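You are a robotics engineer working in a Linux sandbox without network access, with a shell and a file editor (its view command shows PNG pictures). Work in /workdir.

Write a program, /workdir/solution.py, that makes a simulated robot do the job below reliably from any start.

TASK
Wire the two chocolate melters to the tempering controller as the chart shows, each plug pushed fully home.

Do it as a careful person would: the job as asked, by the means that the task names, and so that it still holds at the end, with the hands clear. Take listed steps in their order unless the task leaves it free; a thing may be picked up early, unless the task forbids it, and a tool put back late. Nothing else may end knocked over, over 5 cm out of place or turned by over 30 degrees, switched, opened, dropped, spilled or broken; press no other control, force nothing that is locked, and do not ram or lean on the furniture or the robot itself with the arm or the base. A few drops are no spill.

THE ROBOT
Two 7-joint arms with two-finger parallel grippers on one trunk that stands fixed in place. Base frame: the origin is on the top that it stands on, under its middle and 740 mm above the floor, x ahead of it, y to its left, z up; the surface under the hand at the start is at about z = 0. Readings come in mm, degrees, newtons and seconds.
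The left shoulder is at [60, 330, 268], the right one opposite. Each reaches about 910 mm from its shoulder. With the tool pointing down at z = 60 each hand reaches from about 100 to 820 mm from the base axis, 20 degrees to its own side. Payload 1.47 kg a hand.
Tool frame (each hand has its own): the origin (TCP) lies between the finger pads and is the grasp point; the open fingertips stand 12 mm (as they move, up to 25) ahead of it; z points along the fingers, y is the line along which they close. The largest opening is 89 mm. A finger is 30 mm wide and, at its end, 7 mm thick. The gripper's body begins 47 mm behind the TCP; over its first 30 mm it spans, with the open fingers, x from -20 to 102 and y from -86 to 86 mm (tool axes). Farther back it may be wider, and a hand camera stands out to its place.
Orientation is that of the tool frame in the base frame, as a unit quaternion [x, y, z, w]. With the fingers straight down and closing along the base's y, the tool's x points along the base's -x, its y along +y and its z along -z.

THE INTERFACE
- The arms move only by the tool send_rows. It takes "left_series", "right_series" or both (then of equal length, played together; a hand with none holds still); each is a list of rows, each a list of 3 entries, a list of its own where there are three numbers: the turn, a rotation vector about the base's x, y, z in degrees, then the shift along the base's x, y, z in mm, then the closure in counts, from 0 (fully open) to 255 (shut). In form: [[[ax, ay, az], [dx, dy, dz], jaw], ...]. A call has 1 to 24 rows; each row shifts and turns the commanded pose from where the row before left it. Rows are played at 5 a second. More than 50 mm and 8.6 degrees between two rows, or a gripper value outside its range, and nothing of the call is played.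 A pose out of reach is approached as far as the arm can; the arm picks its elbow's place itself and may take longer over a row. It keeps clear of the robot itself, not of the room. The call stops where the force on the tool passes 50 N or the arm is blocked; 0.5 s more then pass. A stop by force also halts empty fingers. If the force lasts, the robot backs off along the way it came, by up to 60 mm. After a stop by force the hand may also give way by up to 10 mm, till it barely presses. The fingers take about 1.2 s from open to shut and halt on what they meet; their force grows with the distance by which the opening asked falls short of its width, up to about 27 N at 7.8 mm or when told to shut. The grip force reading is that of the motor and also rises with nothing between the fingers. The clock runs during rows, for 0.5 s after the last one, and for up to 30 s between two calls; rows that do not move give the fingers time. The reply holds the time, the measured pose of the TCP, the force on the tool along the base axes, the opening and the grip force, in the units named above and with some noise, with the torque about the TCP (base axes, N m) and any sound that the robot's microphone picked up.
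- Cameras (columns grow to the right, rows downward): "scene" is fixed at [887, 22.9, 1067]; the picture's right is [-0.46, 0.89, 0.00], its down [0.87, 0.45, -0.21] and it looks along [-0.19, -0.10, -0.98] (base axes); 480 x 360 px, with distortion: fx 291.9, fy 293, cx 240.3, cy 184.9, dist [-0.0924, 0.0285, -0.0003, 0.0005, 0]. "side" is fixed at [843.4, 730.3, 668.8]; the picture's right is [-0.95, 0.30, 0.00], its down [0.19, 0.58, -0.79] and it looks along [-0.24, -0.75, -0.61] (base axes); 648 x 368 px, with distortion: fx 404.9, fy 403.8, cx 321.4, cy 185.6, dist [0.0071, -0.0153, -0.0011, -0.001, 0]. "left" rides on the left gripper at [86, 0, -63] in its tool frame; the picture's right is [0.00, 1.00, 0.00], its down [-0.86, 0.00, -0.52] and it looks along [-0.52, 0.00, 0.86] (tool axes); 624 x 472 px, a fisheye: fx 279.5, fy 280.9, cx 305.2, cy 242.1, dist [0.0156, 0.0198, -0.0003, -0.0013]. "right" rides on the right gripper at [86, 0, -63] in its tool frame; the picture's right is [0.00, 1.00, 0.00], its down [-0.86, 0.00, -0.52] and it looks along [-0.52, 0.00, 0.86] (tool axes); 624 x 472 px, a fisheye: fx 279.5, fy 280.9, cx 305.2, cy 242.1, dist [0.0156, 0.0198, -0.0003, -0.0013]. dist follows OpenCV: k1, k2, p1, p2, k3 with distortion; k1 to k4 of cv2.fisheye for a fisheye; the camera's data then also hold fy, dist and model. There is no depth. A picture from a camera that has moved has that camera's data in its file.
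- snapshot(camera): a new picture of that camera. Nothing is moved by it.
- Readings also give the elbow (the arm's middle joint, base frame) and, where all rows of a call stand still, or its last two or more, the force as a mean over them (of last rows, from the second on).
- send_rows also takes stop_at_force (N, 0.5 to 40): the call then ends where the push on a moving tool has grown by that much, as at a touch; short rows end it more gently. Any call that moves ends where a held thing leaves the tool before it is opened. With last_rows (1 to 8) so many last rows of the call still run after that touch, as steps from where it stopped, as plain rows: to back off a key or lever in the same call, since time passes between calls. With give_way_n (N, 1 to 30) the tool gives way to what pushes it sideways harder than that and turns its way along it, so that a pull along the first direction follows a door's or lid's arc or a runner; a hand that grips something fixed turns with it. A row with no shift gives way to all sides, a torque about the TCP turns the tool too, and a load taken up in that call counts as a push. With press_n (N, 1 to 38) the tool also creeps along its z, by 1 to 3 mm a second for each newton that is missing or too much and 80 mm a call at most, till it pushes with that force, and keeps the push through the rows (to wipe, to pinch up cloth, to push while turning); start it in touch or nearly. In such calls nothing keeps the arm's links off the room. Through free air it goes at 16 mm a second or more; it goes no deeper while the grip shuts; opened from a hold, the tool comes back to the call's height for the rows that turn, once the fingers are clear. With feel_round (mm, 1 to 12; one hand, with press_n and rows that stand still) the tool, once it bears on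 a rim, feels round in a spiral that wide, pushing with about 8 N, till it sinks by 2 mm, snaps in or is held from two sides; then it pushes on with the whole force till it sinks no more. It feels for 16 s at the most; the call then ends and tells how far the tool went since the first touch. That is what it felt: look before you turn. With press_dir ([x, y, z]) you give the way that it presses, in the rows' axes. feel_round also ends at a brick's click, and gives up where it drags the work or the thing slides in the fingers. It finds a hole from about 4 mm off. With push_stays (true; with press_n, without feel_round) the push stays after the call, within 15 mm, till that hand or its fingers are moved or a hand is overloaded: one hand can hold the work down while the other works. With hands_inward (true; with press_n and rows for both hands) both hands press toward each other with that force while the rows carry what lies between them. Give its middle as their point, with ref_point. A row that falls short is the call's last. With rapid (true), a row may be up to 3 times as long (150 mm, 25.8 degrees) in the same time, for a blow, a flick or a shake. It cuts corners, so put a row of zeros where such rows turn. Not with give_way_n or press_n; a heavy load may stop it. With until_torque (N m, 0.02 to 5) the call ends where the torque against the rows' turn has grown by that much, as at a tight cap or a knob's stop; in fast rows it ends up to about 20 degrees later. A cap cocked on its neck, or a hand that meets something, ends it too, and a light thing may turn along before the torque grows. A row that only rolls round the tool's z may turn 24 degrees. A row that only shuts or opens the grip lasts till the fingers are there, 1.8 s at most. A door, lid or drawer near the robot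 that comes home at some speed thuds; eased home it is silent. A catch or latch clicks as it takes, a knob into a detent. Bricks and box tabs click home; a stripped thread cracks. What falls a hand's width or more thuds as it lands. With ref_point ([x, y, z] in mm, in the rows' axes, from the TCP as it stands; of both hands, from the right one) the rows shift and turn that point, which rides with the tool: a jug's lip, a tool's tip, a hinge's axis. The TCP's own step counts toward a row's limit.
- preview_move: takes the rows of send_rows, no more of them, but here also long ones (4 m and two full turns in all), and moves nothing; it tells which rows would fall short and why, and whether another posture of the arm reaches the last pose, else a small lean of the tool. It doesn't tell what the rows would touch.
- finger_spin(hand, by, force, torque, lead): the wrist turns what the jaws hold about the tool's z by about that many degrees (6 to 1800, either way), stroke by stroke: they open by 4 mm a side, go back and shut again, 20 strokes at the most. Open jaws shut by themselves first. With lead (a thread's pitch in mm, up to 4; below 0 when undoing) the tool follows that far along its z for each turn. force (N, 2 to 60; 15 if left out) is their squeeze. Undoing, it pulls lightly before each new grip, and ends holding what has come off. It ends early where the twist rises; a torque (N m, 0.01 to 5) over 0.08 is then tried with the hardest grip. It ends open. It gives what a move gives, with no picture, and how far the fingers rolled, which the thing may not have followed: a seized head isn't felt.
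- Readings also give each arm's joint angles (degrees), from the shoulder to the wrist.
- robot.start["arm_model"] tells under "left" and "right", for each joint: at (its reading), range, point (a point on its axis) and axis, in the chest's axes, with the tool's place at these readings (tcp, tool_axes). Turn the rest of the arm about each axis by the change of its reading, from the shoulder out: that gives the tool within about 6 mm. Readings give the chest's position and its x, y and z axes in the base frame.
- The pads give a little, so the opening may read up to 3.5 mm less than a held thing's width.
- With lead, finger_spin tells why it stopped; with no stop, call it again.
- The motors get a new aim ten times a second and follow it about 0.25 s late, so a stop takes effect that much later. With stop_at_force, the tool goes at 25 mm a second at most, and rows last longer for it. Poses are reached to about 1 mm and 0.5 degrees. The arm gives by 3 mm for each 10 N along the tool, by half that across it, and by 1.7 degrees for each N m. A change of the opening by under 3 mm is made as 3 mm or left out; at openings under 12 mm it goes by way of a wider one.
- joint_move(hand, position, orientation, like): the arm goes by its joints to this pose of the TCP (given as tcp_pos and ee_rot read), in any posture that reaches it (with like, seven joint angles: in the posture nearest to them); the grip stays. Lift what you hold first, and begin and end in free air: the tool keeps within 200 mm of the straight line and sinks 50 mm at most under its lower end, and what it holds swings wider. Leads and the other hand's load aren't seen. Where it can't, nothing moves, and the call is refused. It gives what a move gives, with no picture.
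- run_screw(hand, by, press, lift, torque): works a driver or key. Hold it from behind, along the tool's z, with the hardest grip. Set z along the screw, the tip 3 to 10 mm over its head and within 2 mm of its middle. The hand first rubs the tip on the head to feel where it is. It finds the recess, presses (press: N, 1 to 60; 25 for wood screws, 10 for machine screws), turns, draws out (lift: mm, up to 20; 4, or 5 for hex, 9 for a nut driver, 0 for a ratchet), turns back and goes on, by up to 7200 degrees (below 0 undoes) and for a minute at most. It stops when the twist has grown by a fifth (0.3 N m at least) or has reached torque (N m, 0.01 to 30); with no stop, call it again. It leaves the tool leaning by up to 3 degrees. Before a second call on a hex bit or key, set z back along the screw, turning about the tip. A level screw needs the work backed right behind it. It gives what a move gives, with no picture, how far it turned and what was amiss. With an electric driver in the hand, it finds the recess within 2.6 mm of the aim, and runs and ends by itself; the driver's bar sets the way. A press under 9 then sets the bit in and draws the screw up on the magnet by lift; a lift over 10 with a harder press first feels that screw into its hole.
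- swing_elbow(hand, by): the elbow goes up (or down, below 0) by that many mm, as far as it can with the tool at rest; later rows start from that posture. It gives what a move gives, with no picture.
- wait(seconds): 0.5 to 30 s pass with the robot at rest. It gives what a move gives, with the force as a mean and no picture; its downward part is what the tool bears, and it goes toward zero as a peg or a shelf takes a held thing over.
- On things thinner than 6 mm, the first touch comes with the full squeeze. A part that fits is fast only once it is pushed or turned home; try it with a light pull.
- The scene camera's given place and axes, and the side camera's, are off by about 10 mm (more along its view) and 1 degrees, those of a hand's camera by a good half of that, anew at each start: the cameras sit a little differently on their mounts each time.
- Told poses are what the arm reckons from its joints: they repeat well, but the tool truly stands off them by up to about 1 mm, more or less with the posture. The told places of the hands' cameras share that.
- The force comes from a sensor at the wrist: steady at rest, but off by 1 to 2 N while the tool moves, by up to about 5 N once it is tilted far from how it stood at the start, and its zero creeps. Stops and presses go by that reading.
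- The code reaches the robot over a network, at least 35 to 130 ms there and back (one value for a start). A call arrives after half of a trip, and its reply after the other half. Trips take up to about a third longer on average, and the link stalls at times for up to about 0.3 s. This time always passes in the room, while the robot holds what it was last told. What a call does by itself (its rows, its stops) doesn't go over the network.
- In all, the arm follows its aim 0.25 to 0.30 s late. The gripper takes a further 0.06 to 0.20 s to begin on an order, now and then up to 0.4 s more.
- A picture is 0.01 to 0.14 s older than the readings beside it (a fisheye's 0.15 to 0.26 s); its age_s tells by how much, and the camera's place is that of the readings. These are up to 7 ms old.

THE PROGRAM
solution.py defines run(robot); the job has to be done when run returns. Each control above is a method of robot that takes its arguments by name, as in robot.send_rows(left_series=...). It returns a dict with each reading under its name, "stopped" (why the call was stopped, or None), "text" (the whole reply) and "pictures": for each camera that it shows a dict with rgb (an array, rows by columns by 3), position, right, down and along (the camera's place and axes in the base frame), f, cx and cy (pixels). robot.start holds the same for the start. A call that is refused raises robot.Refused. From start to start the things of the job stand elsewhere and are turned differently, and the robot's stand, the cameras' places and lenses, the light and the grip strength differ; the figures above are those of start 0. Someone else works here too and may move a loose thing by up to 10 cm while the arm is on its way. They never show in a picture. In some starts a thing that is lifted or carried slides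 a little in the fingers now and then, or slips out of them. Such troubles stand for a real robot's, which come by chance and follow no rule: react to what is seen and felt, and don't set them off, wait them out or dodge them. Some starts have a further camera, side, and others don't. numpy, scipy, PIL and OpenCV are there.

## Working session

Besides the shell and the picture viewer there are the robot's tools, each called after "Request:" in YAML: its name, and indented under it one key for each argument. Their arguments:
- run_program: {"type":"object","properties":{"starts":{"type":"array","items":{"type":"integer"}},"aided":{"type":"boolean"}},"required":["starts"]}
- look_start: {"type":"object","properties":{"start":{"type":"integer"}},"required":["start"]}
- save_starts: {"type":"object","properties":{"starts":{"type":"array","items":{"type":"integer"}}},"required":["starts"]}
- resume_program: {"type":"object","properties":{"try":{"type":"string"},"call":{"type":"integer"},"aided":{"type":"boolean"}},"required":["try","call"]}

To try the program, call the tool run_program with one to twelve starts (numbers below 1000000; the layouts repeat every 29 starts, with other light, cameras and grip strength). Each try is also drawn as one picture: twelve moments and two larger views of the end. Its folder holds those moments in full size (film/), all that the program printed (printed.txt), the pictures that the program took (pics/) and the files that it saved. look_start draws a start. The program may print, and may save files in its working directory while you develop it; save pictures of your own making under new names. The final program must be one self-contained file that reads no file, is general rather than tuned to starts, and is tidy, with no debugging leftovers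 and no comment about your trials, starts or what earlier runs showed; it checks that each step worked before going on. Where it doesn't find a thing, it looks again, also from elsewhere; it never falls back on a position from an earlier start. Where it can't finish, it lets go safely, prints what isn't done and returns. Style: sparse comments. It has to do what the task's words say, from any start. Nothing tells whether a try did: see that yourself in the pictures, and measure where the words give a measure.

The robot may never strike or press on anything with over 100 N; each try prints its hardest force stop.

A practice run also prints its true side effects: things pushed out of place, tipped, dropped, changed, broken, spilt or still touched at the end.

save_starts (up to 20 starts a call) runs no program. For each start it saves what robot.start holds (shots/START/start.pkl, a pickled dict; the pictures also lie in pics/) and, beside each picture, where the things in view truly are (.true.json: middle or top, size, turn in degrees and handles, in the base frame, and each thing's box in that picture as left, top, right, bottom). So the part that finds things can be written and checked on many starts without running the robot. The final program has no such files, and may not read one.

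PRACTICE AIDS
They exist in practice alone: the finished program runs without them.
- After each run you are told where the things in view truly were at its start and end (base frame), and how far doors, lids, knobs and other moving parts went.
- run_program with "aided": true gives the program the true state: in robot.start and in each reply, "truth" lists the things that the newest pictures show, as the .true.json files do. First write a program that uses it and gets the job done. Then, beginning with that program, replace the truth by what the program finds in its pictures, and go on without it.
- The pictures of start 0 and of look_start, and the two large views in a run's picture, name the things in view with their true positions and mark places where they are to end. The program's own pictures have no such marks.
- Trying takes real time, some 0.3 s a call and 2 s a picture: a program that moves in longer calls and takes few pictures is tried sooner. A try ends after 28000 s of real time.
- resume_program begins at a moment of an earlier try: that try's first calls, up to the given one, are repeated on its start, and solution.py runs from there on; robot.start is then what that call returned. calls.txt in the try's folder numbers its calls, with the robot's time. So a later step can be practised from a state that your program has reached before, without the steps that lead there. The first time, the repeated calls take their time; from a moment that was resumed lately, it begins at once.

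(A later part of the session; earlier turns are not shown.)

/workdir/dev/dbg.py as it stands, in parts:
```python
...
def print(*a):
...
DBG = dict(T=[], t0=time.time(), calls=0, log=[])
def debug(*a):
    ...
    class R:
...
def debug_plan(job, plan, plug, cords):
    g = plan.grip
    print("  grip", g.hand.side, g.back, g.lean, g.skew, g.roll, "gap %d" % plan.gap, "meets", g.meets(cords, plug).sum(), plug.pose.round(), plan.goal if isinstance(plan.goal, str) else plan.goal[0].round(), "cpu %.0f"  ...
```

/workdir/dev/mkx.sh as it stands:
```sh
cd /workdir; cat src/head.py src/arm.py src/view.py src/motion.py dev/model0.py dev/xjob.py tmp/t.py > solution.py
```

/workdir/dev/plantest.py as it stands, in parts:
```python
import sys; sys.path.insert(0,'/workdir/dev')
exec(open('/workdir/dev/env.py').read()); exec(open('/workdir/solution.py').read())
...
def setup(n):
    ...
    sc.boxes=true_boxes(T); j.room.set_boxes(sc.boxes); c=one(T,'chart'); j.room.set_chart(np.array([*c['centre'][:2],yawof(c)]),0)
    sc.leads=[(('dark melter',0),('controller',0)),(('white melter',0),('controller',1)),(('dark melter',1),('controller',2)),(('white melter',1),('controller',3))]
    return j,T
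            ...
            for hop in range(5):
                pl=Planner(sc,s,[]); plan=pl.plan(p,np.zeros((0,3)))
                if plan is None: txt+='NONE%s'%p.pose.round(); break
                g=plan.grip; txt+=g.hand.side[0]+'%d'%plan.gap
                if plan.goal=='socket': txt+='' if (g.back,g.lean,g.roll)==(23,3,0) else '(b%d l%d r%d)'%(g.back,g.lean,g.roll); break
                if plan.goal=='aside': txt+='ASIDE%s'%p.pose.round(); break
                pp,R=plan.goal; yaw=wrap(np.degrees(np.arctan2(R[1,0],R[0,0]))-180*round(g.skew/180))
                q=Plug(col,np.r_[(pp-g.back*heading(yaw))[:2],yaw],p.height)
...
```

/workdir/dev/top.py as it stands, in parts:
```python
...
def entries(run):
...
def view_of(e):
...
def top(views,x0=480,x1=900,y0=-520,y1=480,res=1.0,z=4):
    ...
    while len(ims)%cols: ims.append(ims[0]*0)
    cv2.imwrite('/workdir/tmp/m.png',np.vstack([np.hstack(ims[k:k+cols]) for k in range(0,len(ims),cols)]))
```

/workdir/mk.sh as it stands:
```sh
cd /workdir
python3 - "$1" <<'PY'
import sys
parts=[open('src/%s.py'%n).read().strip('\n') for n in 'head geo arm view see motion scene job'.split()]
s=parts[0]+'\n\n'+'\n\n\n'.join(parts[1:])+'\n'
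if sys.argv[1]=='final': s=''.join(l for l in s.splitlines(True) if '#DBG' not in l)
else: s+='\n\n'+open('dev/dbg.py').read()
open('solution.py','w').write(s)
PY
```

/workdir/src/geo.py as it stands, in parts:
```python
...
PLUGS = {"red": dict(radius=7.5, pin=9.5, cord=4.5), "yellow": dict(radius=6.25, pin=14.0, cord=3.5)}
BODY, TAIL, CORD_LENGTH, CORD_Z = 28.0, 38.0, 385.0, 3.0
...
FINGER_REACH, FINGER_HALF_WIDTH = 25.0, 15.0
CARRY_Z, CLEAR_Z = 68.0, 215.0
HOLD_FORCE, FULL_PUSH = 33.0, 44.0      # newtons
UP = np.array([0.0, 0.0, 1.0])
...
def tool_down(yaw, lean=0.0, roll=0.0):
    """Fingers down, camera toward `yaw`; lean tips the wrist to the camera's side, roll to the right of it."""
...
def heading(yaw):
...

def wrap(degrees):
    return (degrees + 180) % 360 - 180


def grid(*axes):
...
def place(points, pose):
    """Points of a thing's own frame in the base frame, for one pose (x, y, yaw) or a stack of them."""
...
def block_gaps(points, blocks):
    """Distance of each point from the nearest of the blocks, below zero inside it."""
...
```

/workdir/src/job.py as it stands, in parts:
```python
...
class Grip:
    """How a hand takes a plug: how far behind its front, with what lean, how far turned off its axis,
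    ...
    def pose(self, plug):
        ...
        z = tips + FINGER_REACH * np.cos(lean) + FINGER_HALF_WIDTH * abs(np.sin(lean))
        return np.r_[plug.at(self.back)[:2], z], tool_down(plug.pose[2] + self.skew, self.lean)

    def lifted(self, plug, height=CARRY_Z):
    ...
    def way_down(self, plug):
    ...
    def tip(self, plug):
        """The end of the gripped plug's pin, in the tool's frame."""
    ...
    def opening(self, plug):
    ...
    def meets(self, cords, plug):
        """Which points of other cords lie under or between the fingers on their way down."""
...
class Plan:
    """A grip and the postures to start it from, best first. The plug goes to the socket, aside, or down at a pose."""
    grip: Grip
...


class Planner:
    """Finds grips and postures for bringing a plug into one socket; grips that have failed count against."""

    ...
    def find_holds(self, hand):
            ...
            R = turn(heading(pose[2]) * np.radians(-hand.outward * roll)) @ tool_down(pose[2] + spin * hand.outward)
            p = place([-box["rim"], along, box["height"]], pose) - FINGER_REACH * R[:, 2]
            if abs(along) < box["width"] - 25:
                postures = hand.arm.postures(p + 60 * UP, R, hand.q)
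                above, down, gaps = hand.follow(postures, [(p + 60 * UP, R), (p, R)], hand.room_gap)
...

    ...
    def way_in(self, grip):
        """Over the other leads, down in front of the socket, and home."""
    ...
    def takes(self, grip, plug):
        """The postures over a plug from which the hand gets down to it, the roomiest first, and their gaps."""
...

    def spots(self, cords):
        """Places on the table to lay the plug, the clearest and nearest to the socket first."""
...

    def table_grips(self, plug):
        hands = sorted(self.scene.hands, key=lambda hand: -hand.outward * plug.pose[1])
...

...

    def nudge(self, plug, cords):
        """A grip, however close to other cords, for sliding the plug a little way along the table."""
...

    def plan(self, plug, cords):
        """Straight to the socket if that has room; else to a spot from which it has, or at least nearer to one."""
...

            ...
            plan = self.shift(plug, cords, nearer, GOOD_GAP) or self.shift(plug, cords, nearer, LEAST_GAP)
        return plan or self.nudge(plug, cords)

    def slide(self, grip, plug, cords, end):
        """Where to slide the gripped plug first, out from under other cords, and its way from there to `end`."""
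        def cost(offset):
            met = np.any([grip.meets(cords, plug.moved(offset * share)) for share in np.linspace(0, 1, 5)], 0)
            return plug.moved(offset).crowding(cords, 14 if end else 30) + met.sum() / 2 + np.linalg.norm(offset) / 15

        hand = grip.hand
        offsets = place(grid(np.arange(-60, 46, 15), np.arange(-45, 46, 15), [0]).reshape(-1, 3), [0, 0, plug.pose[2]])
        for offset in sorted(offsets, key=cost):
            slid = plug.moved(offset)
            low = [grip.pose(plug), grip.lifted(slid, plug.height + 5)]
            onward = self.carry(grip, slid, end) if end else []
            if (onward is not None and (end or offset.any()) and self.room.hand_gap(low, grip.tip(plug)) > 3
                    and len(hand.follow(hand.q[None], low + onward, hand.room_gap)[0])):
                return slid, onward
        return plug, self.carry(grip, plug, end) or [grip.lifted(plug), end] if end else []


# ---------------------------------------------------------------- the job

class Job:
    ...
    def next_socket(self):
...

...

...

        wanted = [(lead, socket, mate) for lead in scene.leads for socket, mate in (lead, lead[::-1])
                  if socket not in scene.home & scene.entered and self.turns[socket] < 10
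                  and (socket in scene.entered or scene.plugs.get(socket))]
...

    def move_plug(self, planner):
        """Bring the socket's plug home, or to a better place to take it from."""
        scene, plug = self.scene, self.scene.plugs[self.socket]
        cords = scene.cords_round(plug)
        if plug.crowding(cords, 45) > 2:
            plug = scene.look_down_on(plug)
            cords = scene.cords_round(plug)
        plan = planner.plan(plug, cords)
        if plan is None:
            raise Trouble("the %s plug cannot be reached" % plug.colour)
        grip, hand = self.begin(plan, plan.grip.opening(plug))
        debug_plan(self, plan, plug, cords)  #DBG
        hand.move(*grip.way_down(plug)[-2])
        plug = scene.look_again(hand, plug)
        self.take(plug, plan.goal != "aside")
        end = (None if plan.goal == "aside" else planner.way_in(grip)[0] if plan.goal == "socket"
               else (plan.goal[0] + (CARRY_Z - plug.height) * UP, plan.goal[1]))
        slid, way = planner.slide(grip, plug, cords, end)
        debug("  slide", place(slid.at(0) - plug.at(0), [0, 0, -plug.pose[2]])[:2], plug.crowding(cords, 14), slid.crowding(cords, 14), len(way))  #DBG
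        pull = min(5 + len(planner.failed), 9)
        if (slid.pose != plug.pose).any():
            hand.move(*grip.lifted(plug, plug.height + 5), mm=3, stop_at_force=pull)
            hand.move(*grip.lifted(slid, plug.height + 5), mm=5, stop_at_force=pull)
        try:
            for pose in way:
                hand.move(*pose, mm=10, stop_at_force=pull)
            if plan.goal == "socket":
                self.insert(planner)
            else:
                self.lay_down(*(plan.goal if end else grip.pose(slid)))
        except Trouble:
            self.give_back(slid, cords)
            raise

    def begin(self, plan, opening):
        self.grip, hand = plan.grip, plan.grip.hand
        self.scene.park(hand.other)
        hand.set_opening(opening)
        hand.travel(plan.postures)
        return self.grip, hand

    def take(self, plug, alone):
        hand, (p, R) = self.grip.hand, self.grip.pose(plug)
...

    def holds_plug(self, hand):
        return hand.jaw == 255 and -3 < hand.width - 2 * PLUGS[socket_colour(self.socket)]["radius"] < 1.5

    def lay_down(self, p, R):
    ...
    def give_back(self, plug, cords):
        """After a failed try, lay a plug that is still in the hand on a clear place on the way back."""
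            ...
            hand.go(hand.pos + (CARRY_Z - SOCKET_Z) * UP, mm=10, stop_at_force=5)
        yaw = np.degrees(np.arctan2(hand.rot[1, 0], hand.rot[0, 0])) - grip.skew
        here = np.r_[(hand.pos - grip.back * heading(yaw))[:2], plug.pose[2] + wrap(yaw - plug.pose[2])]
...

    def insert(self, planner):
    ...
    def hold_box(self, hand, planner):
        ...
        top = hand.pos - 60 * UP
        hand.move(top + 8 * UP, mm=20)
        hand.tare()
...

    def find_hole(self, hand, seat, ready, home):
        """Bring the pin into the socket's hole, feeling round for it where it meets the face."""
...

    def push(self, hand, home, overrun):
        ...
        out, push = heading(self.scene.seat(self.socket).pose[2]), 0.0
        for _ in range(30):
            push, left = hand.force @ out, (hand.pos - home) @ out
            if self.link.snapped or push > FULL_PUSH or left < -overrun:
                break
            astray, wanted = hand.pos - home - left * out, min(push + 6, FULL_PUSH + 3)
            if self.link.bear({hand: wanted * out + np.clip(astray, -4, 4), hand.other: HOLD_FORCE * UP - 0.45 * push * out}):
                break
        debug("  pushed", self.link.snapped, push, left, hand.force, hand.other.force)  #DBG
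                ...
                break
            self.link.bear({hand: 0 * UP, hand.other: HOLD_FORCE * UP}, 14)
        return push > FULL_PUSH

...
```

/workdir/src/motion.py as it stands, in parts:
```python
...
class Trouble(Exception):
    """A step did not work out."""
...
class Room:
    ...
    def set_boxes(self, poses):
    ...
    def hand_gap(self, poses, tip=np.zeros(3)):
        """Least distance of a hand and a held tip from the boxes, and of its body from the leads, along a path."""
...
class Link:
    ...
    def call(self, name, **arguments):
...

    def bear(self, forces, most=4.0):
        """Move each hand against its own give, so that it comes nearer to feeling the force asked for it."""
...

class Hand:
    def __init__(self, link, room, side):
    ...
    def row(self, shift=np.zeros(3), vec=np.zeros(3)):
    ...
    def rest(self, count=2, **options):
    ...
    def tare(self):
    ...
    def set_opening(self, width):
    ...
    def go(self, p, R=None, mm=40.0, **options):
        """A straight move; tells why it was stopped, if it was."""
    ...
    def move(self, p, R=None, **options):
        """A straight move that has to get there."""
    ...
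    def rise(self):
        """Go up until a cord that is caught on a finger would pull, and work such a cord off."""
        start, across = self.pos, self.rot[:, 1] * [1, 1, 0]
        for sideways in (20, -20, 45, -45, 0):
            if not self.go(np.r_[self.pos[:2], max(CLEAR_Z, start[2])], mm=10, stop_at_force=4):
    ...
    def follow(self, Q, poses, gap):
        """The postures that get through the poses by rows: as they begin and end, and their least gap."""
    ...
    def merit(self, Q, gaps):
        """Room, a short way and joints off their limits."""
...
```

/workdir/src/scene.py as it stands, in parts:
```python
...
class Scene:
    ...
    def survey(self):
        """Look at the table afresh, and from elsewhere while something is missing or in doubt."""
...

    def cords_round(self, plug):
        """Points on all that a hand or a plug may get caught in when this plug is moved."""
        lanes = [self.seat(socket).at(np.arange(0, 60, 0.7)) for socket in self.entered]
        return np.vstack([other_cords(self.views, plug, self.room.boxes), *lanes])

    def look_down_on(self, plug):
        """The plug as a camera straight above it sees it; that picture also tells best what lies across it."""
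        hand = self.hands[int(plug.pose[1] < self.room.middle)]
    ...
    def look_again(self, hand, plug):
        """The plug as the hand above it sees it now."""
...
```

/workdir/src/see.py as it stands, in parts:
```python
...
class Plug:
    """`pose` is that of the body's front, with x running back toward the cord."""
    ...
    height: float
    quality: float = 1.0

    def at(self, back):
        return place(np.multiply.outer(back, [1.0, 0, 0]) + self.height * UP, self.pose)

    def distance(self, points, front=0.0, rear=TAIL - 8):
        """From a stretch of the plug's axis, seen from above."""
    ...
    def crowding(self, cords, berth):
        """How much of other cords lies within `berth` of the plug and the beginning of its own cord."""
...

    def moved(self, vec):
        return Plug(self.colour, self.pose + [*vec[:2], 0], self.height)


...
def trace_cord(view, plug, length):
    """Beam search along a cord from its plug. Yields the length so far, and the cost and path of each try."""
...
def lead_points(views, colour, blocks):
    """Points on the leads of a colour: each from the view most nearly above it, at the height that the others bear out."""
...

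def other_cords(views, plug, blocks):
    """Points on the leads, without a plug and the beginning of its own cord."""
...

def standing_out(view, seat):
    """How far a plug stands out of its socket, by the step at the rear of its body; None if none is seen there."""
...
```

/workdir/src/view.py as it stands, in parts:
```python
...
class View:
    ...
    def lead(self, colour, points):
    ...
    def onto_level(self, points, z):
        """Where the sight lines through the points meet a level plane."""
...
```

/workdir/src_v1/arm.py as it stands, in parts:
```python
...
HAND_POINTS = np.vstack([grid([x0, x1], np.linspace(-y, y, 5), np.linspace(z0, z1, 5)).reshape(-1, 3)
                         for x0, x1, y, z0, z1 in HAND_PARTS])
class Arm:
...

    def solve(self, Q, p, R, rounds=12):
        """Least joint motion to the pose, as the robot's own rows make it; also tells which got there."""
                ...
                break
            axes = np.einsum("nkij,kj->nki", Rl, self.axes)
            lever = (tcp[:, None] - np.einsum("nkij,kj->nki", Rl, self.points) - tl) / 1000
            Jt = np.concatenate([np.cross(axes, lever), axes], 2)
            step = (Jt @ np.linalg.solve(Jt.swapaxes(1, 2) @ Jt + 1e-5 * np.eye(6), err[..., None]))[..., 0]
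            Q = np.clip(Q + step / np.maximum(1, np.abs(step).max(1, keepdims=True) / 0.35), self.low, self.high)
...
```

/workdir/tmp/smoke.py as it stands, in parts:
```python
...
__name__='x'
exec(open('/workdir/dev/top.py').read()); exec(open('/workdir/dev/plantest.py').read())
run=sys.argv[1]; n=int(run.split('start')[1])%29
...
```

```bash
cd /workdir; for r in runs/020_*; do grep -E "^==|  touch|  felt|  pushed" $r/debug.txt | awk '/^==/{h=$2 $3 $4; s=""} /touch/{s=s " T" $2 "/" $3} /felt/{ $1=""; s=s " felt" $0} /pushed/{print substr(h,1,20), s, "|", $2,$3,$4; s=""}'; done | sed -e 's/  */ /g' | tr -d "'()" | cut -c1-130
```

```text
whitemelter,0 T7.67/9.50 felt 1.85 [ 1.8 -1.4 0.3] | True 14.37 -3.46
controller,1197. T8.27/9.50 felt 3.40 [ 3.4 -2.5 2.3] | True 24.15 -3.10
darkmelter,1 T13.29/14.00 felt 4.38 [ 4.4 0.4 -0.3] | True 14.21 -1.62
controller,2418. T9.26/14.00 | True 9.11 -0.12
controller,3557. T12.42/14.00 felt 5.43 [ 5.4 -0.6 0.4] | True 20.78 -3.16
whitemelter,1 T12.22/14.00 felt 4.42 [4.4 1.3 1.3] | True 16.61 -1.58
controller,0735. T9.08/9.50 felt 3.58 [3.6 0.4 1.1] | True 18.72 -2.51
darkmelter,0 T9.78/9.50 felt 5.49 [ 5.5 0.1 -1. ] | True 13.10 0.19
whitemelter,0 T9.66/9.50 felt 5.47 [ 5.5 -3.6 0.7] | True 21.17 -2.52
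controller,1578. T9.33/9.50 felt 3.13 [ 3.1 -1.1 -0.9] | True 8.70 1.13
controller,0812. T6.63/9.50 felt 2.23 [ 2.2 -0.6 0.5] | True 12.00 -2.37
darkmelter,0 T9.81/9.50 felt 2.22 [ 2.2 -4.6 0.5] | True 15.71 -3.08
darkmelter,1 T12.74/14.00 felt 2.80 [2.8 1.6 1. ] | True 14.83 -3.76
controller,21346 T12.83/14.00 felt 9.53 [ 9.5 -0.3 0.8] | True 17.30 -4.87
controller,31523 T13.54/14.00 felt 7.24 [ 7.2 -0.5 1.9] | True 10.80 -0.16
whitemelter,1 T11.28/14.00 felt 4.22 [4.2 0.4 0.1] | True 17.00 -1.54
darkmelter,1 T12.12/14.00 felt 6.33 [6.3 1.4 0.8] | True 18.40 -1.73
controller,2291. T12.28/14.00 felt 6.88 [6.9 1.8 0.3] | True 18.39 0.88
controller,3528. T13.79/14.00 felt 4.59 [4.6 0.8 1.5] | False 15.50 3.39
controller,3528. | True 33.10 5.21
whitemelter,0 T9.56/9.50 felt 3.76 [3.8 0.8 0.5] | True 9.10 -0.74
controller,01381 T8.00/9.50 felt 0.92 [ 0.9 -1.6 0.3] | False 10.81 0.52
controller,01381 | False 9.40 6.73
controller,01487 | True 26.14 2.55
darkmelter,0 T9.27/9.50 felt 4.85 [ 4.9 -0.1 -0.4] | True 22.42 -1.09
whitemelter,1 T11.18/14.00 felt 4.18 [4.2 0.1 1.4] | True 18.70 -3.42
controller,11822 T8.44/9.50 felt 1.91 [ 1.9 -2.8 0. ] | True 11.20 -1.17
darkmelter,1 T10.97/14.00 felt 5.28 [ 5.3 0.7 -0.2] | True 20.65 -2.58
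controller,2305. T12.67/14.00 felt 4.24 [4.2 5.1 0.3] | True 26.21 -4.31
whitemelter,1 T11.78/14.00 felt 5.58 [ 5.6 0.3 -0. ] | True 17.22 -1.34
whitemelter,0 T8.94/9.50 felt 1.36 [ 1.4 -3.2 2.2] | True 25.19 -9.44
controller,1736. T9.17/9.50 felt 4.46 [ 4.5 -1.9 0.9] | True 17.26 -1.49
controller,0834. T9.44/9.50 felt 1.96 [ 2. -2.1 0.1] | True 12.58 -2.38
controller,31058 T11.53/14.00 felt 8.21 [8.2 0.3 5. ] | False 28.54 -6.20
darkmelter,1 T13.21/14.00 felt 6.83 [ 6.8 -0.2 0.7] | True 21.24 -1.87
controller,2229. T12.17/14.00 felt 5.87 [ 5.9 -0.5 1.3] | True 18.81 -1.43
whitemelter,0 T9.58/9.50 felt 2.24 [ 2.2 -2. 0.4] | True 13.22 -2.20
controller,1595. T9.07/9.50 felt 0.06 [ 0.1 -4.2 -0.6] | True 8.79 -2.64
controller,0705. T9.17/9.50 felt 1.73 [ 1.7 -4.3 1.7] | True 21.27 -5.07
darkmelter,0 T8.78/9.50 felt 3.71 [ 3.7 -0.2 -0.5] | True 9.32 -1.29
controller,3955. T12.23/14.00 felt 4.72 [ 4.7 -0.3 0.4] | True 14.26 -0.50
whitemelter,1 T9.94/14.00 | True 17.32 -0.89
darkmelter,1 T13.42/14.00 felt 5.48 [ 5.5 2.3 -0.9] | True 17.81 -0.75
controller,2292. T8.10/14.00 | True 8.96 -0.98
controller,3383. T11.57/14.00 felt 5.38 [5.4 2.3 0.6] | True 19.35 -1.30
whitemelter,1 T12.83/14.00 felt 4.84 [4.8 0.3 0.2] | True 15.28 -1.67
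whitemelter,0 T6.58/9.50 felt 1.21 [ 1.2 -2.9 0.6] | True 13.12 -3.39
controller,1705. T8.06/9.50 felt 5.14 [5.1 1. 1.6] | False 30.14 -9.46
controller,1705. | True 23.73 -4.14
controller,0820. T5.69/9.50 felt 0.00 [0. 1.4 0.6] | True 14.95 -2.12
darkmelter,0 T8.85/9.50 felt 2.85 [2.9 0.1 0.2] | True 13.84 -1.95
whitemelter,0 T7.89/9.50 felt 4.25 [ 4.2 -0.9 1.8] | True 12.00 -0.27
controller,1197. T9.84/9.50 felt 3.87 [ 3.9 -2.7 -0.5] | True 14.82 -1.02
darkmelter,1 T13.92/14.00 felt 6.81 [ 6.8 0. -0.4] | True 17.90 -1.59
controller,2410. T12.84/14.00 felt 5.23 [5.2 0.2 0.3] | True 16.56 -1.46
controller,0521. T10.18/9.50 felt 2.84 [ 2.8 -1.6 0.1] | True 9.73 -1.09
whitemelter,1 T13.34/14.00 felt 4.70 [ 4.7 -1.2 0.3] | True 11.73 0.51
controller,31402 T12.72/14.00 felt 7.50 [ 7.5 -0.2 3.7] | False 45.08 -2.41
controller,31402 | True 15.00 -1.47
darkmelter,0 T9.78/9.50 felt 2.18 [ 2.2 -0.1 -0.1] | True 13.00 -1.32
darkmelter,1 T13.84/14.00 felt 4.95 [ 5. -2.3 0.2] | True 8.61 -0.16
controller,2171. T12.45/14.00 felt 6.55 [ 6.5 -0.7 0.6] | False 10.70 5.85
controller,2171. | False 10.60 6.47
controller,2269. | True 20.70 5.34
whitemelter,0 T5.73/9.50 felt -0.31 [-0.3 -3.8 1.9] | True 14.36 -4.27
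controller,1556. T8.99/9.50 felt 4.39 [ 4.4 -2.3 2.4] | True 24.60 -5.51
controller,3655. T10.51/14.00 felt 2.11 [ 2.1 0.2 -0.1] | True 9.20 -1.69
whitemelter,1 T9.74/14.00 | True 23.22 -3.12
controller,0972. T10.68/9.50 felt 2.50 [ 2.5 -4. 2.6] | True 20.93 -2.50
darkmelter,0 T10.32/9.50 felt 3.99 [ 4. -3.1 -1.2] | True 11.77 0.45
```

```bash
cd /workdir; cp -r src src_v2; python3 - <<'E'
def sub(f,a,b,n=1):
    s=open(f).read(); assert s.count(a)>=1,(f,a); open(f,'w').write(s.replace(a,b) if n==0 else s.replace(a,b,n))
def cut(f,a,b,new):
    s=open(f).read(); i=s.index(a); j=s.index(b,i); open(f,'w').write(s[:i]+new+s[j:])
A,M,J,S,C='src/arm.py','src/motion.py','src/job.py','src/see.py','src/scene.py'
# ---- arm: jacobian and give
sub(A,'''            axes = np.einsum("nkij,kj->nki", Rl, self.axes)
            lever = (tcp[:, None] - np.einsum("nkij,kj->nki", Rl, self.points) - tl) / 1000
            Jt = np.concatenate([np.cross(axes, lever), axes], 2)
''','''            Jt = self.rates(Rl, tl, tcp)
''')
sub(A,'''    def solve(self''','''    def rates(self, R, t, tcp):
        """How each joint shifts (m) and turns the tool, per radian."""
        axes = np.einsum("nkij,kj->nki", R, self.axes)
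        lever = (tcp[:, None] - np.einsum("nkij,kj->nki", R, self.points) - t) / 1000
        return np.concatenate([np.cross(axes, lever), axes], 2)

    def give(self, q):
        """The matrix that turns a force on the tool (N) into how far it gives (mm)."""
        shifts = self.rates(*self.links(q[None]), self.pose(q)[0][None])[0, :, :3]
        return 1.17 * shifts.T @ shifts + 0.23 * np.eye(3)

    def solve(self''')
cut(M,'    def bear(self','class Hand:','''    def bear(self, forces, most=12.0):
        """Move each hand against its own give, so that it comes nearer to feeling the force asked for it."""
        series = {}
        for hand, force in forces.items():
            excess = 0.75 * (hand.force - force)
            shift = hand.arm.give(hand.q) @ excess / max(1, np.linalg.norm(excess) / most)
            series[hand.side + "_series"] = [hand.row(shift), hand.row()]
        return self.call("send_rows", **series)


''')
sub(M,'''        start, across = self.pos, self.rot[:, 1] * [1, 1, 0]
''','''        self.go(self.pos + 6 * UP)
        start, across = self.pos, self.rot[:, 1] * [1, 1, 0]
''')
# ---- plug with its cord
sub(S,'''    quality: float = 1.0

''','''    quality: float = 1.0
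    cord: np.ndarray = None     # its way from the tail on, in steps of 6 mm

''')
sub(S,'''    def moved(self, vec):
        return Plug(self.colour, self.pose + [*vec[:2], 0], self.height)
''','''    def along(self, back):
        """The point of the plug or its cord so far from the front, and the heading there."""
        if back <= TAIL:
            return self.at(back), self.pose[2]
        before, point, after = self.cord[int((back - TAIL) / 6) + np.array([-2, 0, 2])]
        return point, bearing(after - before)

    def moved(self, vec, back=0.0):
        """Where the plug comes to lie when a point of it, or of its cord, is pulled along the table."""
        if back <= TAIL:
            return Plug(self.colour, self.pose + [*vec[:2], 0], self.height)
        line = (self.along(back)[0] + vec - self.at(0))[:2]
        share = 1 - back / np.linalg.norm(line)
        return Plug(self.colour, np.r_[self.pose[:2] + share * line, bearing(line)], self.height) if share > 0 else self
''')
cut(S,'def other_cords(','def standing_out(','''def split_cords(views, plug, blocks):
    """The way of a plug's own cord, as far as it can be followed, and points on all the rest of the leads."""
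    view = min(views, key=lambda view: np.linalg.norm((view.pos - plug.at(TAIL))[:2]))
    *_, (_, costs, paths) = trace_cord(view, plug, 250)
    cord = paths[costs.argmin()]
    lost = ndimage.maximum_filter1d(view.lead(plug.colour, cord), 5) < 0.4
    cord = cord[:max(lost.argmax() - 2, 1)] if lost.any() else cord
    clouds = {colour: lead_points(views, colour, blocks) for colour in PLUGS}
    points = np.vstack([clouds.pop(plug.colour), cord[0]])
    astray = cdist(view.onto_level(points, CORD_Z), cord)
    body = plug.distance(view.onto_level(points, plug.height), 2, TAIL - 4) < PLUGS[plug.colour]["radius"] + 3.5
    heights = ndimage.median_filter(points[astray.argmin(0), 2], 5)
    return view.onto_level(cord, heights[:, None]), np.vstack([points[~body & (astray.min(1) > 6.5)], *clouds.values()])


''')
sub('src/geo.py','def wrap(','''def bearing(vec):
    return np.degrees(np.arctan2(vec[1], vec[0]))


def wrap(''')
cut(C,'    def cords_round(','    def look_down_on','''    def cords_round(self, plug):
        """The plug with its cord, and points on all that it or a hand may get caught in."""
        cord, others = split_cords(self.views, plug, self.room.boxes)
        lanes = [self.seat(socket).at(np.arange(0, 60, 0.7)) for socket in self.entered]
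        return replace(plug, cord=cord), np.vstack([others, *lanes])

''')
# ---- planner
sub(J,'''        return np.r_[plug.at(self.back)[:2], z], tool_down(plug.pose[2] + self.skew, self.lean)
''','''        point, yaw = plug.along(self.back)
        return np.r_[point[:2], z], tool_down(yaw + self.skew, self.lean)
''')
cut(J,'    """A grip and the postures to start','class Planner','''    """A grip and the postures to start it from, best first. The plug goes to the socket, or is let go at `end`."""
    grip: Grip
    postures: np.ndarray
    gap: float
    end: tuple = None
    dragged: bool = False


''')
sub(J,'''            p = place([-box["rim"], along, box["height"]], pose) - FINGER_REACH * R[:, 2]
            if abs(along) < box["width"] - 25:
''','''            corner = np.abs(R[2, :2]) @ [FINGER_HALF_WIDTH, 7]
            p = place([-box["rim"], along, box["height"] + corner], pose) - FINGER_REACH * R[:, 2]
            body = p + HAND_POINTS[HAND_POINTS[:, 2] < -10] @ R.T
            if abs(along) < box["width"] - 25 and block_gaps(body, self.room.boxes).min() > 8:
''')
cut(J,'    def spots(self','    def table_grips','''    def in_cord_reach(self, point, used=TAIL):
        """Whether a point of the lead, so far from its loose plug's front, can get there from a seated mate."""
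        mates = set(next(lead for lead in self.scene.leads if self.socket in lead)) & self.scene.entered
        return all(np.linalg.norm(point - self.scene.seat(mate).at(TAIL)) < 0.7 * (CORD_LENGTH + TAIL - used) for mate in mates)

    def spot_cost(self, spot, cords):
        """A good place for a plug is clear of cords and boxes and lies before the socket, facing it."""
        seat = self.scene.seat(self.socket)
        out, along, _ = place(spot.at(0) - seat.at(0), [0, 0, -seat.pose[2]])
        return spot.crowding(cords, 30) + np.hypot(2 * (out - 50), along) / 33 + abs(wrap(spot.pose[2] - seat.pose[2])) / 17

    def spots(self, cords):
        """Places on the table to lay the plug, the best first."""
        seat = self.scene.seat(self.socket)
        poses = place(grid(np.arange(-15, 190, 20), np.arange(-240, 241, 20), [0]).reshape(-1, 3), seat.pose)
        spots = [Plug(seat.colour, np.r_[pose[:2], seat.pose[2] + yaw], PLUGS[seat.colour]["radius"])
                 for pose in poses for yaw in (0, -35, 35, -70, 70, 180)]
        return sorted((spot for spot in spots if self.box_gap(spot) > 30 and self.in_cord_reach(spot.at(TAIL))),
                      key=lambda spot: self.spot_cost(spot, cords))

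    def box_gap(self, plug):
        return block_gaps(plug.at(np.array([0, 20, 55])), self.room.boxes).min()

''')
cut(J,'    def nudge(self','    def plan(self','''    def drag(self, plug, cords):
        """A way to pull a plug that cannot be taken cleanly to a better place, by its cord or by its body."""
        def grip_cost(grip):
            return (np.count_nonzero(grip.meets(cords, plug)) + abs(grip.lean - 3) / 4 + abs(wrap(2 * grip.skew)) / 8
                    + grip.back / 20 + 2 * max(plug.along(grip.back)[0][2] - 8, 0)
                    + 10 * sum(bad.back == grip.back for bad in self.failed if bad))

        def pull_cost(grip, offset):
            end = plug.moved(offset, grip.back)
            met = np.any([grip.meets(cords - offset * share, plug) for share in np.linspace(0, 1, 6)], 0)
            return (self.spot_cost(end, cords) + max(70 - self.box_gap(end), 0) / 2 + np.linalg.norm(offset) / 30
                    + np.count_nonzero(met & (cords[:, 2] > 8)) / 3 + 60 * (np.linalg.norm(end.at(0) - plug.at(0)) < 25))

        on_cord = itertools.product(self.scene.hands, TAIL + 6 * np.arange(3, len(plug.cord) - 2, 3), (3, -15, 18, -30, 30), (0, 180))
        grips = sorted([grip for _, grip in self.table_grips(plug)] + [Grip(*way) for way in on_cord], key=grip_cost)
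        grips = itertools.islice((grip for grip in grips if len(self.takes(grip, plug)[0])), 25)
        offsets = [length * heading(yaw) for length in (40, 70, 100, 140) for yaw in range(0, 360, 30)]
        for grip, offset in sorted(itertools.product(grips, offsets), key=lambda way: grip_cost(way[0]) + pull_cost(*way)):
            hand, (p, R) = grip.hand, grip.pose(plug)
            pull = [(p, R), (p + offset, R)]
            if self.in_cord_reach(p + offset, grip.back) and self.room.hand_gap(pull) > 4:
                Q, _, gaps = hand.follow(self.takes(grip, plug)[0], grip.way_down(plug) + pull, hand.room_gap)
                if len(Q):
                    return Plan(grip, Q[np.argsort(-hand.merit(Q, gaps))], gaps.max(), pull[1], dragged=True)
        return None

''')
sub(J,"plan or self.nudge(plug, cords)","plan or self.drag(plug, cords)")
cut(J,'    def slide(self','# ---------------------------------------------------------------- the job','''    def slide(self, grip, plug, cords, end):
        """Where to slide the gripped plug first, out from under other cords, and its way from there to `end`."""
        def cost(offset):
            met = np.any([grip.meets(cords - offset * share, plug) for share in np.linspace(0, 1, 5)], 0)
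            return plug.moved(offset).crowding(cords, 14) + met.sum() / 2 + np.linalg.norm(offset) / 15

        hand = grip.hand
        offsets = place(grid(np.arange(-60, 46, 15), np.arange(-45, 46, 15), [0]).reshape(-1, 3), [0, 0, plug.pose[2]])
        for offset in sorted(offsets, key=cost):
            slid = plug.moved(offset)
            low, onward = [grip.pose(plug), grip.lifted(slid, plug.height + 5)], self.carry(grip, slid, end)
            if (onward and self.room.hand_gap(low, grip.tip(plug)) > 3
                    and len(hand.follow(hand.q[None], low + onward, hand.room_gap)[0])):
                return slid, onward
        return plug, self.carry(grip, plug, end) or [grip.lifted(plug), end]


''')
# ---- job
cut(J,'    def move_plug(self','    def begin(self','''    def move_plug(self, planner):
        """Bring the socket's plug home, or to a better place to take it from."""
        scene = self.scene
        plug, cords = scene.cords_round(scene.plugs[self.socket])
        if plug.crowding(cords, 45) > 2:
            plug, cords = scene.cords_round(scene.look_down_on(plug))
        plan = planner.plan(plug, cords)
        if plan is None:
            raise Trouble("the %s plug cannot be reached" % plug.colour)
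        grip, hand = self.begin(plan, plan.grip.opening(plug))
        debug_plan(self, plan, plug, cords)  #DBG
        hand.move(*grip.way_down(plug)[-2])
        if grip.back <= TAIL:
            plug = scene.look_again(hand, plug)
        pull = min(5 + len(planner.failed), 9)
        if plan.dragged:
            self.drag(plug, plan.end[0], pull)
        else:
            self.carry(planner, plug, cords, plan.end, pull)

    def drag(self, plug, end, pull):
        self.failed[self.socket].append(self.grip)
        hand = self.grip.hand
        self.close_on(plug, 6)
        debug("  dragging", hand.width, hand.pos)  #DBG
        if hand.width < 1:
            raise Trouble("the fingers closed on nothing")
        hand.go(hand.pos + 6 * UP)
        hand.go(end + 6 * UP, mm=5, stop_at_force=pull)
        self.lay_down(np.r_[hand.pos[:2], end[2]], hand.rot)

    def carry(self, planner, plug, cords, end, pull):
        grip, hand = self.grip, self.grip.hand
        self.close_on(plug, 3.5)
        if not self.holds_plug(hand):
            raise Trouble("the fingers closed to %.1f mm, not on the plug alone" % hand.width)
        over = (end[0] + (CARRY_Z - plug.height) * UP, end[1]) if end else planner.way_in(grip)[0]
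        slid, way = planner.slide(grip, plug, cords, over)
        debug("  slide", place(slid.at(0) - plug.at(0), [0, 0, -plug.pose[2]])[:2], plug.crowding(cords, 14), slid.crowding(cords, 14), len(way))  #DBG
        if (slid.pose != plug.pose).any():
            hand.move(*grip.lifted(plug, plug.height + 5))
            hand.move(*grip.lifted(slid, plug.height + 5), mm=5, stop_at_force=pull)
        try:
            for pose in way:
                hand.move(*pose, mm=10, stop_at_force=pull)
            if end:
                self.lay_down(*end)
            else:
                self.insert(planner)
        except Trouble:
            self.give_back(slid, cords)
            raise

''')
cut(J,'    def take(self','    def holds_plug','''    def close_on(self, plug, leeway):
        """Go down, by no more than `leeway` short of the table, and shut the fingers. For a cord, feel for the table."""
        hand, (p, R) = self.grip.hand, self.grip.pose(plug)
        hand.move(p - 32 * R[:, 2], R, mm=25)
        if hand.go(p - 4 * UP * (self.grip.back > TAIL), R, mm=5, stop_at_force=6):
            if hand.pos[2] > p[2] + leeway:
                raise Trouble("the fingers met something over the plug")
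            hand.go(hand.pos + 0.7 * UP)
        hand.set_opening(0)
        hand.rest()

''')
sub(J,"yaw = np.degrees(np.arctan2(hand.rot[1, 0], hand.rot[0, 0])) - grip.skew","yaw = bearing(hand.rot[:, 0]) - grip.skew")
cut(J,'''        hand.move(top + 8 * UP, mm=20)''','    def find_hole','''        hand.move(top + 18 * UP, mm=20)
        hand.tare()
        if not hand.go(top - 10 * UP, mm=2.5, stop_at_force=4) or abs(hand.pos[2] - top[2]) > 6:
            raise Trouble("the box is not under the holding hand")
        for _ in range(12):
            if hand.force[2] > HOLD_FORCE - 5:
                return
            self.link.bear({hand: HOLD_FORCE * UP})
        raise Trouble("the box could not be held")

''')
sub(J,'''        for _ in range(30):
            push, left''','''        for step in range(30):
            push, left''')
sub(J,'''            astray, wanted = hand.pos - home - left * out, min(push + 6, FULL_PUSH + 3)
            if self.link.bear({hand: wanted * out + np.clip(astray, -4, 4), hand.other: HOLD_FORCE * UP - 0.45 * push * out}):
''','''            astray = hand.pos - home - left * out
            righting = np.clip(astray * [1, 1, 2.2], [-4, -4, -9], [4, 4, 9])
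            wanted = 8 if abs(astray[2]) > 2.8 and step < 4 else min(push + 8, FULL_PUSH + 4)
            if self.link.bear({hand: wanted * out + righting, hand.other: HOLD_FORCE * UP - 0.45 * push * out}):
''')
sub(J,"hand.other: HOLD_FORCE * UP}, 14)","hand.other: HOLD_FORCE * UP}, 25)")
s=open('dev/dbg.py').read()
s=s.replace('plan.goal if isinstance(plan.goal, str) else plan.goal[0].round()','"socket" if plan.end is None else ("DRAG %s" % (plan.end[0] - g.pose(plug)[0]).round() if plan.dragged else plan.end[0].round())')
open('dev/dbg.py','w').write(s)
s=open('dev/plantest.py').read()
s=s.replace("plan.goal=='socket'","plan.end is None").replace("plan.goal=='aside'","plan.dragged").replace("pp,R=plan.goal","pp,R=plan.end").replace("pl=Planner(sc,s,[]); plan","p.cord=p.at(TAIL+6*np.arange(20))*[1,1,0]; pl=Planner(sc,s,[]); plan")
open('dev/plantest.py','w').write(s)
E
grep -n "failed" src/job.py
```

```text
70:    """Finds grips and postures for bringing a plug into one socket; grips that have failed count against."""
72:    def __init__(self, scene, socket, failed):
73:        self.scene, self.socket, self.room, self.failed = scene, socket, scene.room, failed
81:                  + abs(wrap(2 * grip.skew)) / 2 + 35 * (abs(grip.skew) > 90) + 15 * self.failed.count(grip), grip)
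228:                    + 10 * sum(bad.back == grip.back for bad in self.failed if bad))
295:        self.failed = collections.defaultdict(list)     # for each socket the grips of the tries that failed
309:            planner = Planner(self.scene, self.socket, self.failed[self.socket])
317:                self.failed[self.socket].append(self.grip)
335:            return (len(self.failed[socket]) // 3, socket not in scene.entered, self.socket not in lead,
337:                    len(self.failed[socket]) // 2, socket != self.socket, -span)
358:        pull = min(5 + len(planner.failed), 9)
365:        self.failed[self.socket].append(self.grip)
425:        """After a failed try, lay a plug that is still in the hand on a clear place on the way back."""
```

```bash
cd /workdir; python3 - <<'E'
s=open('src/job.py').read()
s=s.replace('''    def drag(self, plug, end, pull):
        self.failed[self.socket].append(self.grip)
''','''    def drag(self, plug, end, pull):
        self.failed[self.socket].append(self.grip)      # so that another drag, if one is needed, is a different one
''').replace("self.turns[socket] < 10","self.turns[socket] < 14")
open('src/job.py','w').write(s)
E
bash mk.sh dev
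cat > dev/replan.py <<'E'
# usage: replan.py RUN:call,call[,call]:socket ...   socket like d0, c3, w1
import sys; sys.path.insert(0,'/workdir/dev')
__name__='x'
exec(open('/workdir/dev/top.py').read()); exec(open('/workdir/dev/plantest.py').read())
import re
debug_survey=lambda *a:None
ims=[]
for arg in sys.argv[1:]:
    run,calls,sock=arg.split(':'); n=int(run.split('start')[1])%29
    log=entries(run); j,T=setup(n); sc=j.scene
    es=[min(log,key=lambda e:abs(e['call']-int(c))) for c in calls.split(',')]
    line=[l for l in open(f'/workdir/runs/{run}/debug.txt') if l.startswith('chart')][0]
    sc.leads=eval(line[line.index('[(('):line.rindex(']')+1])
    sc.boxes=es[-1]['boxes']; j.room.set_boxes(sc.boxes)
    later=[e for e in log if e['call']>es[-1]['call']]
    sc.begun=set((later[0] if later else es[-1])['entered'])
    vs=[view_of(e) for e in es]
    sc.table_views=lambda: iter([[(None,v) for v in vs]])
    sc.survey(); s=({'d':'dark melter','c':'controller','w':'white melter'}[sock[0]],int(sock[1]))
    t0=time.time(); plug,cords=sc.cords_round(sc.plugs[s]); pl=Planner(sc,s,[]); plan=pl.plan(plug,cords)
    x0,y0,res=480,plug.pose[1]-250,1.0
    im=top(vs,x0=x0,x1=850,y0=y0,y1=y0+500,res=res); px=lambda p:(int((p[1]-y0)/res),int((p[0]-x0)/res))
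    for p in cords[::2]: cv2.circle(im,px(p),1,(255,int(min(255,p[2]*8)),0),-1)
    for p in plug.cord: cv2.circle(im,px(p),1,(0,255,0),-1)
    cv2.line(im,px(plug.at(0)),px(plug.at(TAIL)),(0,0,0),2)
    if plan:
        g=plan.grip; p,R=g.pose(plug); cv2.line(im,px(p-14*R[:,1]),px(p+14*R[:,1]),(255,255,255),3)
        if plan.end: cv2.arrowedLine(im,px(p),px(plan.end[0]),(255,0,255),2)
        if plan.dragged: e=plug.moved(plan.end[0]-p,g.back); cv2.line(im,px(e.at(0)),px(e.at(TAIL)),(255,0,255),3)
        print(arg,plug.pose.round(),len(plug.cord),g.hand.side,g.back,g.lean,g.skew,'gap %d'%plan.gap,'meets',g.meets(cords,plug).sum(),plan.dragged,plan.end and (plan.end[0]-p).round(),'%.0fs'%(time.time()-t0),flush=True)
    else: print(arg,'NONE')
    cv2.putText(im,arg[9:],(4,360),0,0.5,(0,255,0),1); ims.append(im[:370,:500])
while len(ims)%3: ims.append(ims[0]*0)
cv2.imwrite('/workdir/tmp/m.png',np.vstack([np.hstack(ims[k:k+3]) for k in range(0,len(ims),3)]))
E
python3 dev/shows.py 020_start1020; grep -n "^survey\|^==" runs/020_start1020/debug.txt | paste - - | cut -c1-130 | head -30
```

```text
8l 14r 20l 24r 30l 33l 37l 40l 45r 48r 52r 59r 64l 67r 76r 88l 91r 97r 145l 148r 152l 160l 174l 177r 181l 186l 234l 237r 241l 244l 247r 251l 254l 257r 264l 309l 312r 316l 319l 322r 328r 340l 343r 347l 353l 406l 409r 413r 420r 461l 464r 470r 508l 511r 514l 517r 520l 523r 526l 529r 532l 535r 538l 541r 544l 547r 551l 557l 569l 572r 576l 581l 645l 648r 652l 658l 668l 671r 675l 680l 690l 693r 697l 703l 713l 716r 720l 726l 736l 739r 743l 749l 759l 762r 765l 768r 771l 774r 777l 780r 783l 786r
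22:survey call 67 views 2 home 0 entered 0 real 152 cpu 19	24:== ('dark melter', 1) 86.50
34:survey call 91 views 2 home 0 entered 0 real 291 cpu 29	36:== ('dark melter', 1) 141.80
52:survey call 148 views 2 home 1 entered 1 real 531 cpu 36	54:== ('controller', 2) 237.80
67:survey call 177 views 2 home 1 entered 1 real 701 cpu 56	69:== ('controller', 2) 305.30
89:survey call 237 views 2 home 2 entered 2 real 988 cpu 65	91:== ('controller', 3) 407.60
100:survey call 247 views 2 home 2 entered 2 real 1028 cpu 75	102:== ('controller', 3) 428.90
111:survey call 257 views 2 home 2 entered 2 real 1072 cpu 86	113:== ('white melter', 1) 449.30
129:survey call 312 views 2 home 3 entered 3 real 1319 cpu 94	131:== ('controller', 3) 543.20
140:survey call 322 views 2 home 3 entered 3 real 1368 cpu 105	142:== ('white melter', 0) 564.80
152:survey call 343 views 2 home 3 entered 3 real 1551 cpu 129	154:== ('white melter', 0) 632.40
174:survey call 409 views 2 home 4 entered 4 real 1834 cpu 136	176:== ('controller', 1) 736.30
196:survey call 464 views 2 home 5 entered 5 real 2149 cpu 145	198:== ('controller', 0) 834.40
215:survey call 511 views 2 home 6 entered 6 real 2435 cpu 154	217:== ('dark melter', 0) 928.40
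223:survey call 517 views 2 home 6 entered 6 real 2464 cpu 164	225:== ('dark melter', 0) 941.90
231:survey call 523 views 2 home 6 entered 6 real 2499 cpu 174	233:== ('dark melter', 0) 955.90
239:survey call 529 views 2 home 6 entered 6 real 2533 cpu 184	241:== ('dark melter', 0) 969.40
247:survey call 535 views 2 home 6 entered 6 real 2568 cpu 194	249:== ('dark melter', 0) 983.30
255:survey call 541 views 2 home 6 entered 6 real 2597 cpu 204	257:== ('dark melter', 0) 996.80
263:survey call 547 views 2 home 6 entered 6 real 2629 cpu 214	265:== ('controller', 3) 1010.50
278:survey call 572 views 2 home 6 entered 6 real 2773 cpu 221	280:== ('controller', 3) 1058.50
304:survey call 648 views 2 home 6 entered 6 real 3139 cpu 228	306:== ('controller', 3) 1166.70
319:survey call 671 views 2 home 6 entered 6 real 3323 cpu 297	321:== ('controller', 3) 1232.60
334:survey call 693 views 2 home 6 entered 6 real 3499 cpu 365	336:== ('controller', 3) 1294.70
349:survey call 716 views 2 home 6 entered 6 real 3679 cpu 435	351:== ('controller', 3) 1359.30
364:survey call 739 views 2 home 6 entered 6 real 3865 cpu 506	366:== ('controller', 3) 1425.10
379:survey call 762 views 2 home 6 entered 6 real 4026 cpu 562	381:== ('dark melter', 0) 1489.10
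387:survey call 768 views 2 home 6 entered 6 real 4054 cpu 570	389:== ('dark melter', 0) 1501.10
395:survey call 774 views 2 home 6 entered 6 real 4083 cpu 578	397:== ('dark melter', 0) 1513.00
403:survey call 780 views 2 home 6 entered 6 real 4110 cpu 587	405:== ('dark melter', 0) 1525.10
411:survey call 786 views 2 home 6 entered 6 real 4138 cpu 595	
```

```bash
cd /workdir/tmp; rm -f m.png; export OMP_NUM_THREADS=1 OPENBLAS_NUM_THREADS=1; python3 ../dev/replan.py 020_start1020:234,237,241:c3 020_start1020:508,511:d0 020_start1020:645,648,652:c3 020_start1019:608,611,614,617,621:c1 020_start1026:540,543,546,549,555:c3 020_start1024:55,58:d1; rm -f debug.txt
```

```text
020_start1020:234,237,241:c3 [547.  81. -80.] 18 right 128.0 3 0 gap 8 meets 2 True [ 61. -35.   0.] 6s
020_start1020:508,511:d0 [ 529. -391.   40.] 42 right 92.0 3 0 gap 64 meets 0 True [87. 50.  0.] 5s
020_start1020:645,648,652:c3 [667.   7. 165.] 1 left 26 3 20 gap 57 meets 0 False [-68.  60.   0.] 5s
020_start1019:608,611,614,617,621:c1 [ 540. -103.   45.] 42 right 110.0 3 0 gap 77 meets 5 True [  0. 100.   0.] 8s
020_start1026:540,543,546,549,555:c3 [588. -17.  34.] 42 right 128.0 3 0 gap 18 meets 3 True [ 87. -50.   0.] 7s
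020_start1024:55,58:d1 [617.  98.  -3.] 42 left 128.0 30 180 gap 10 meets 8 True [35. 61.  0.] 6s
```

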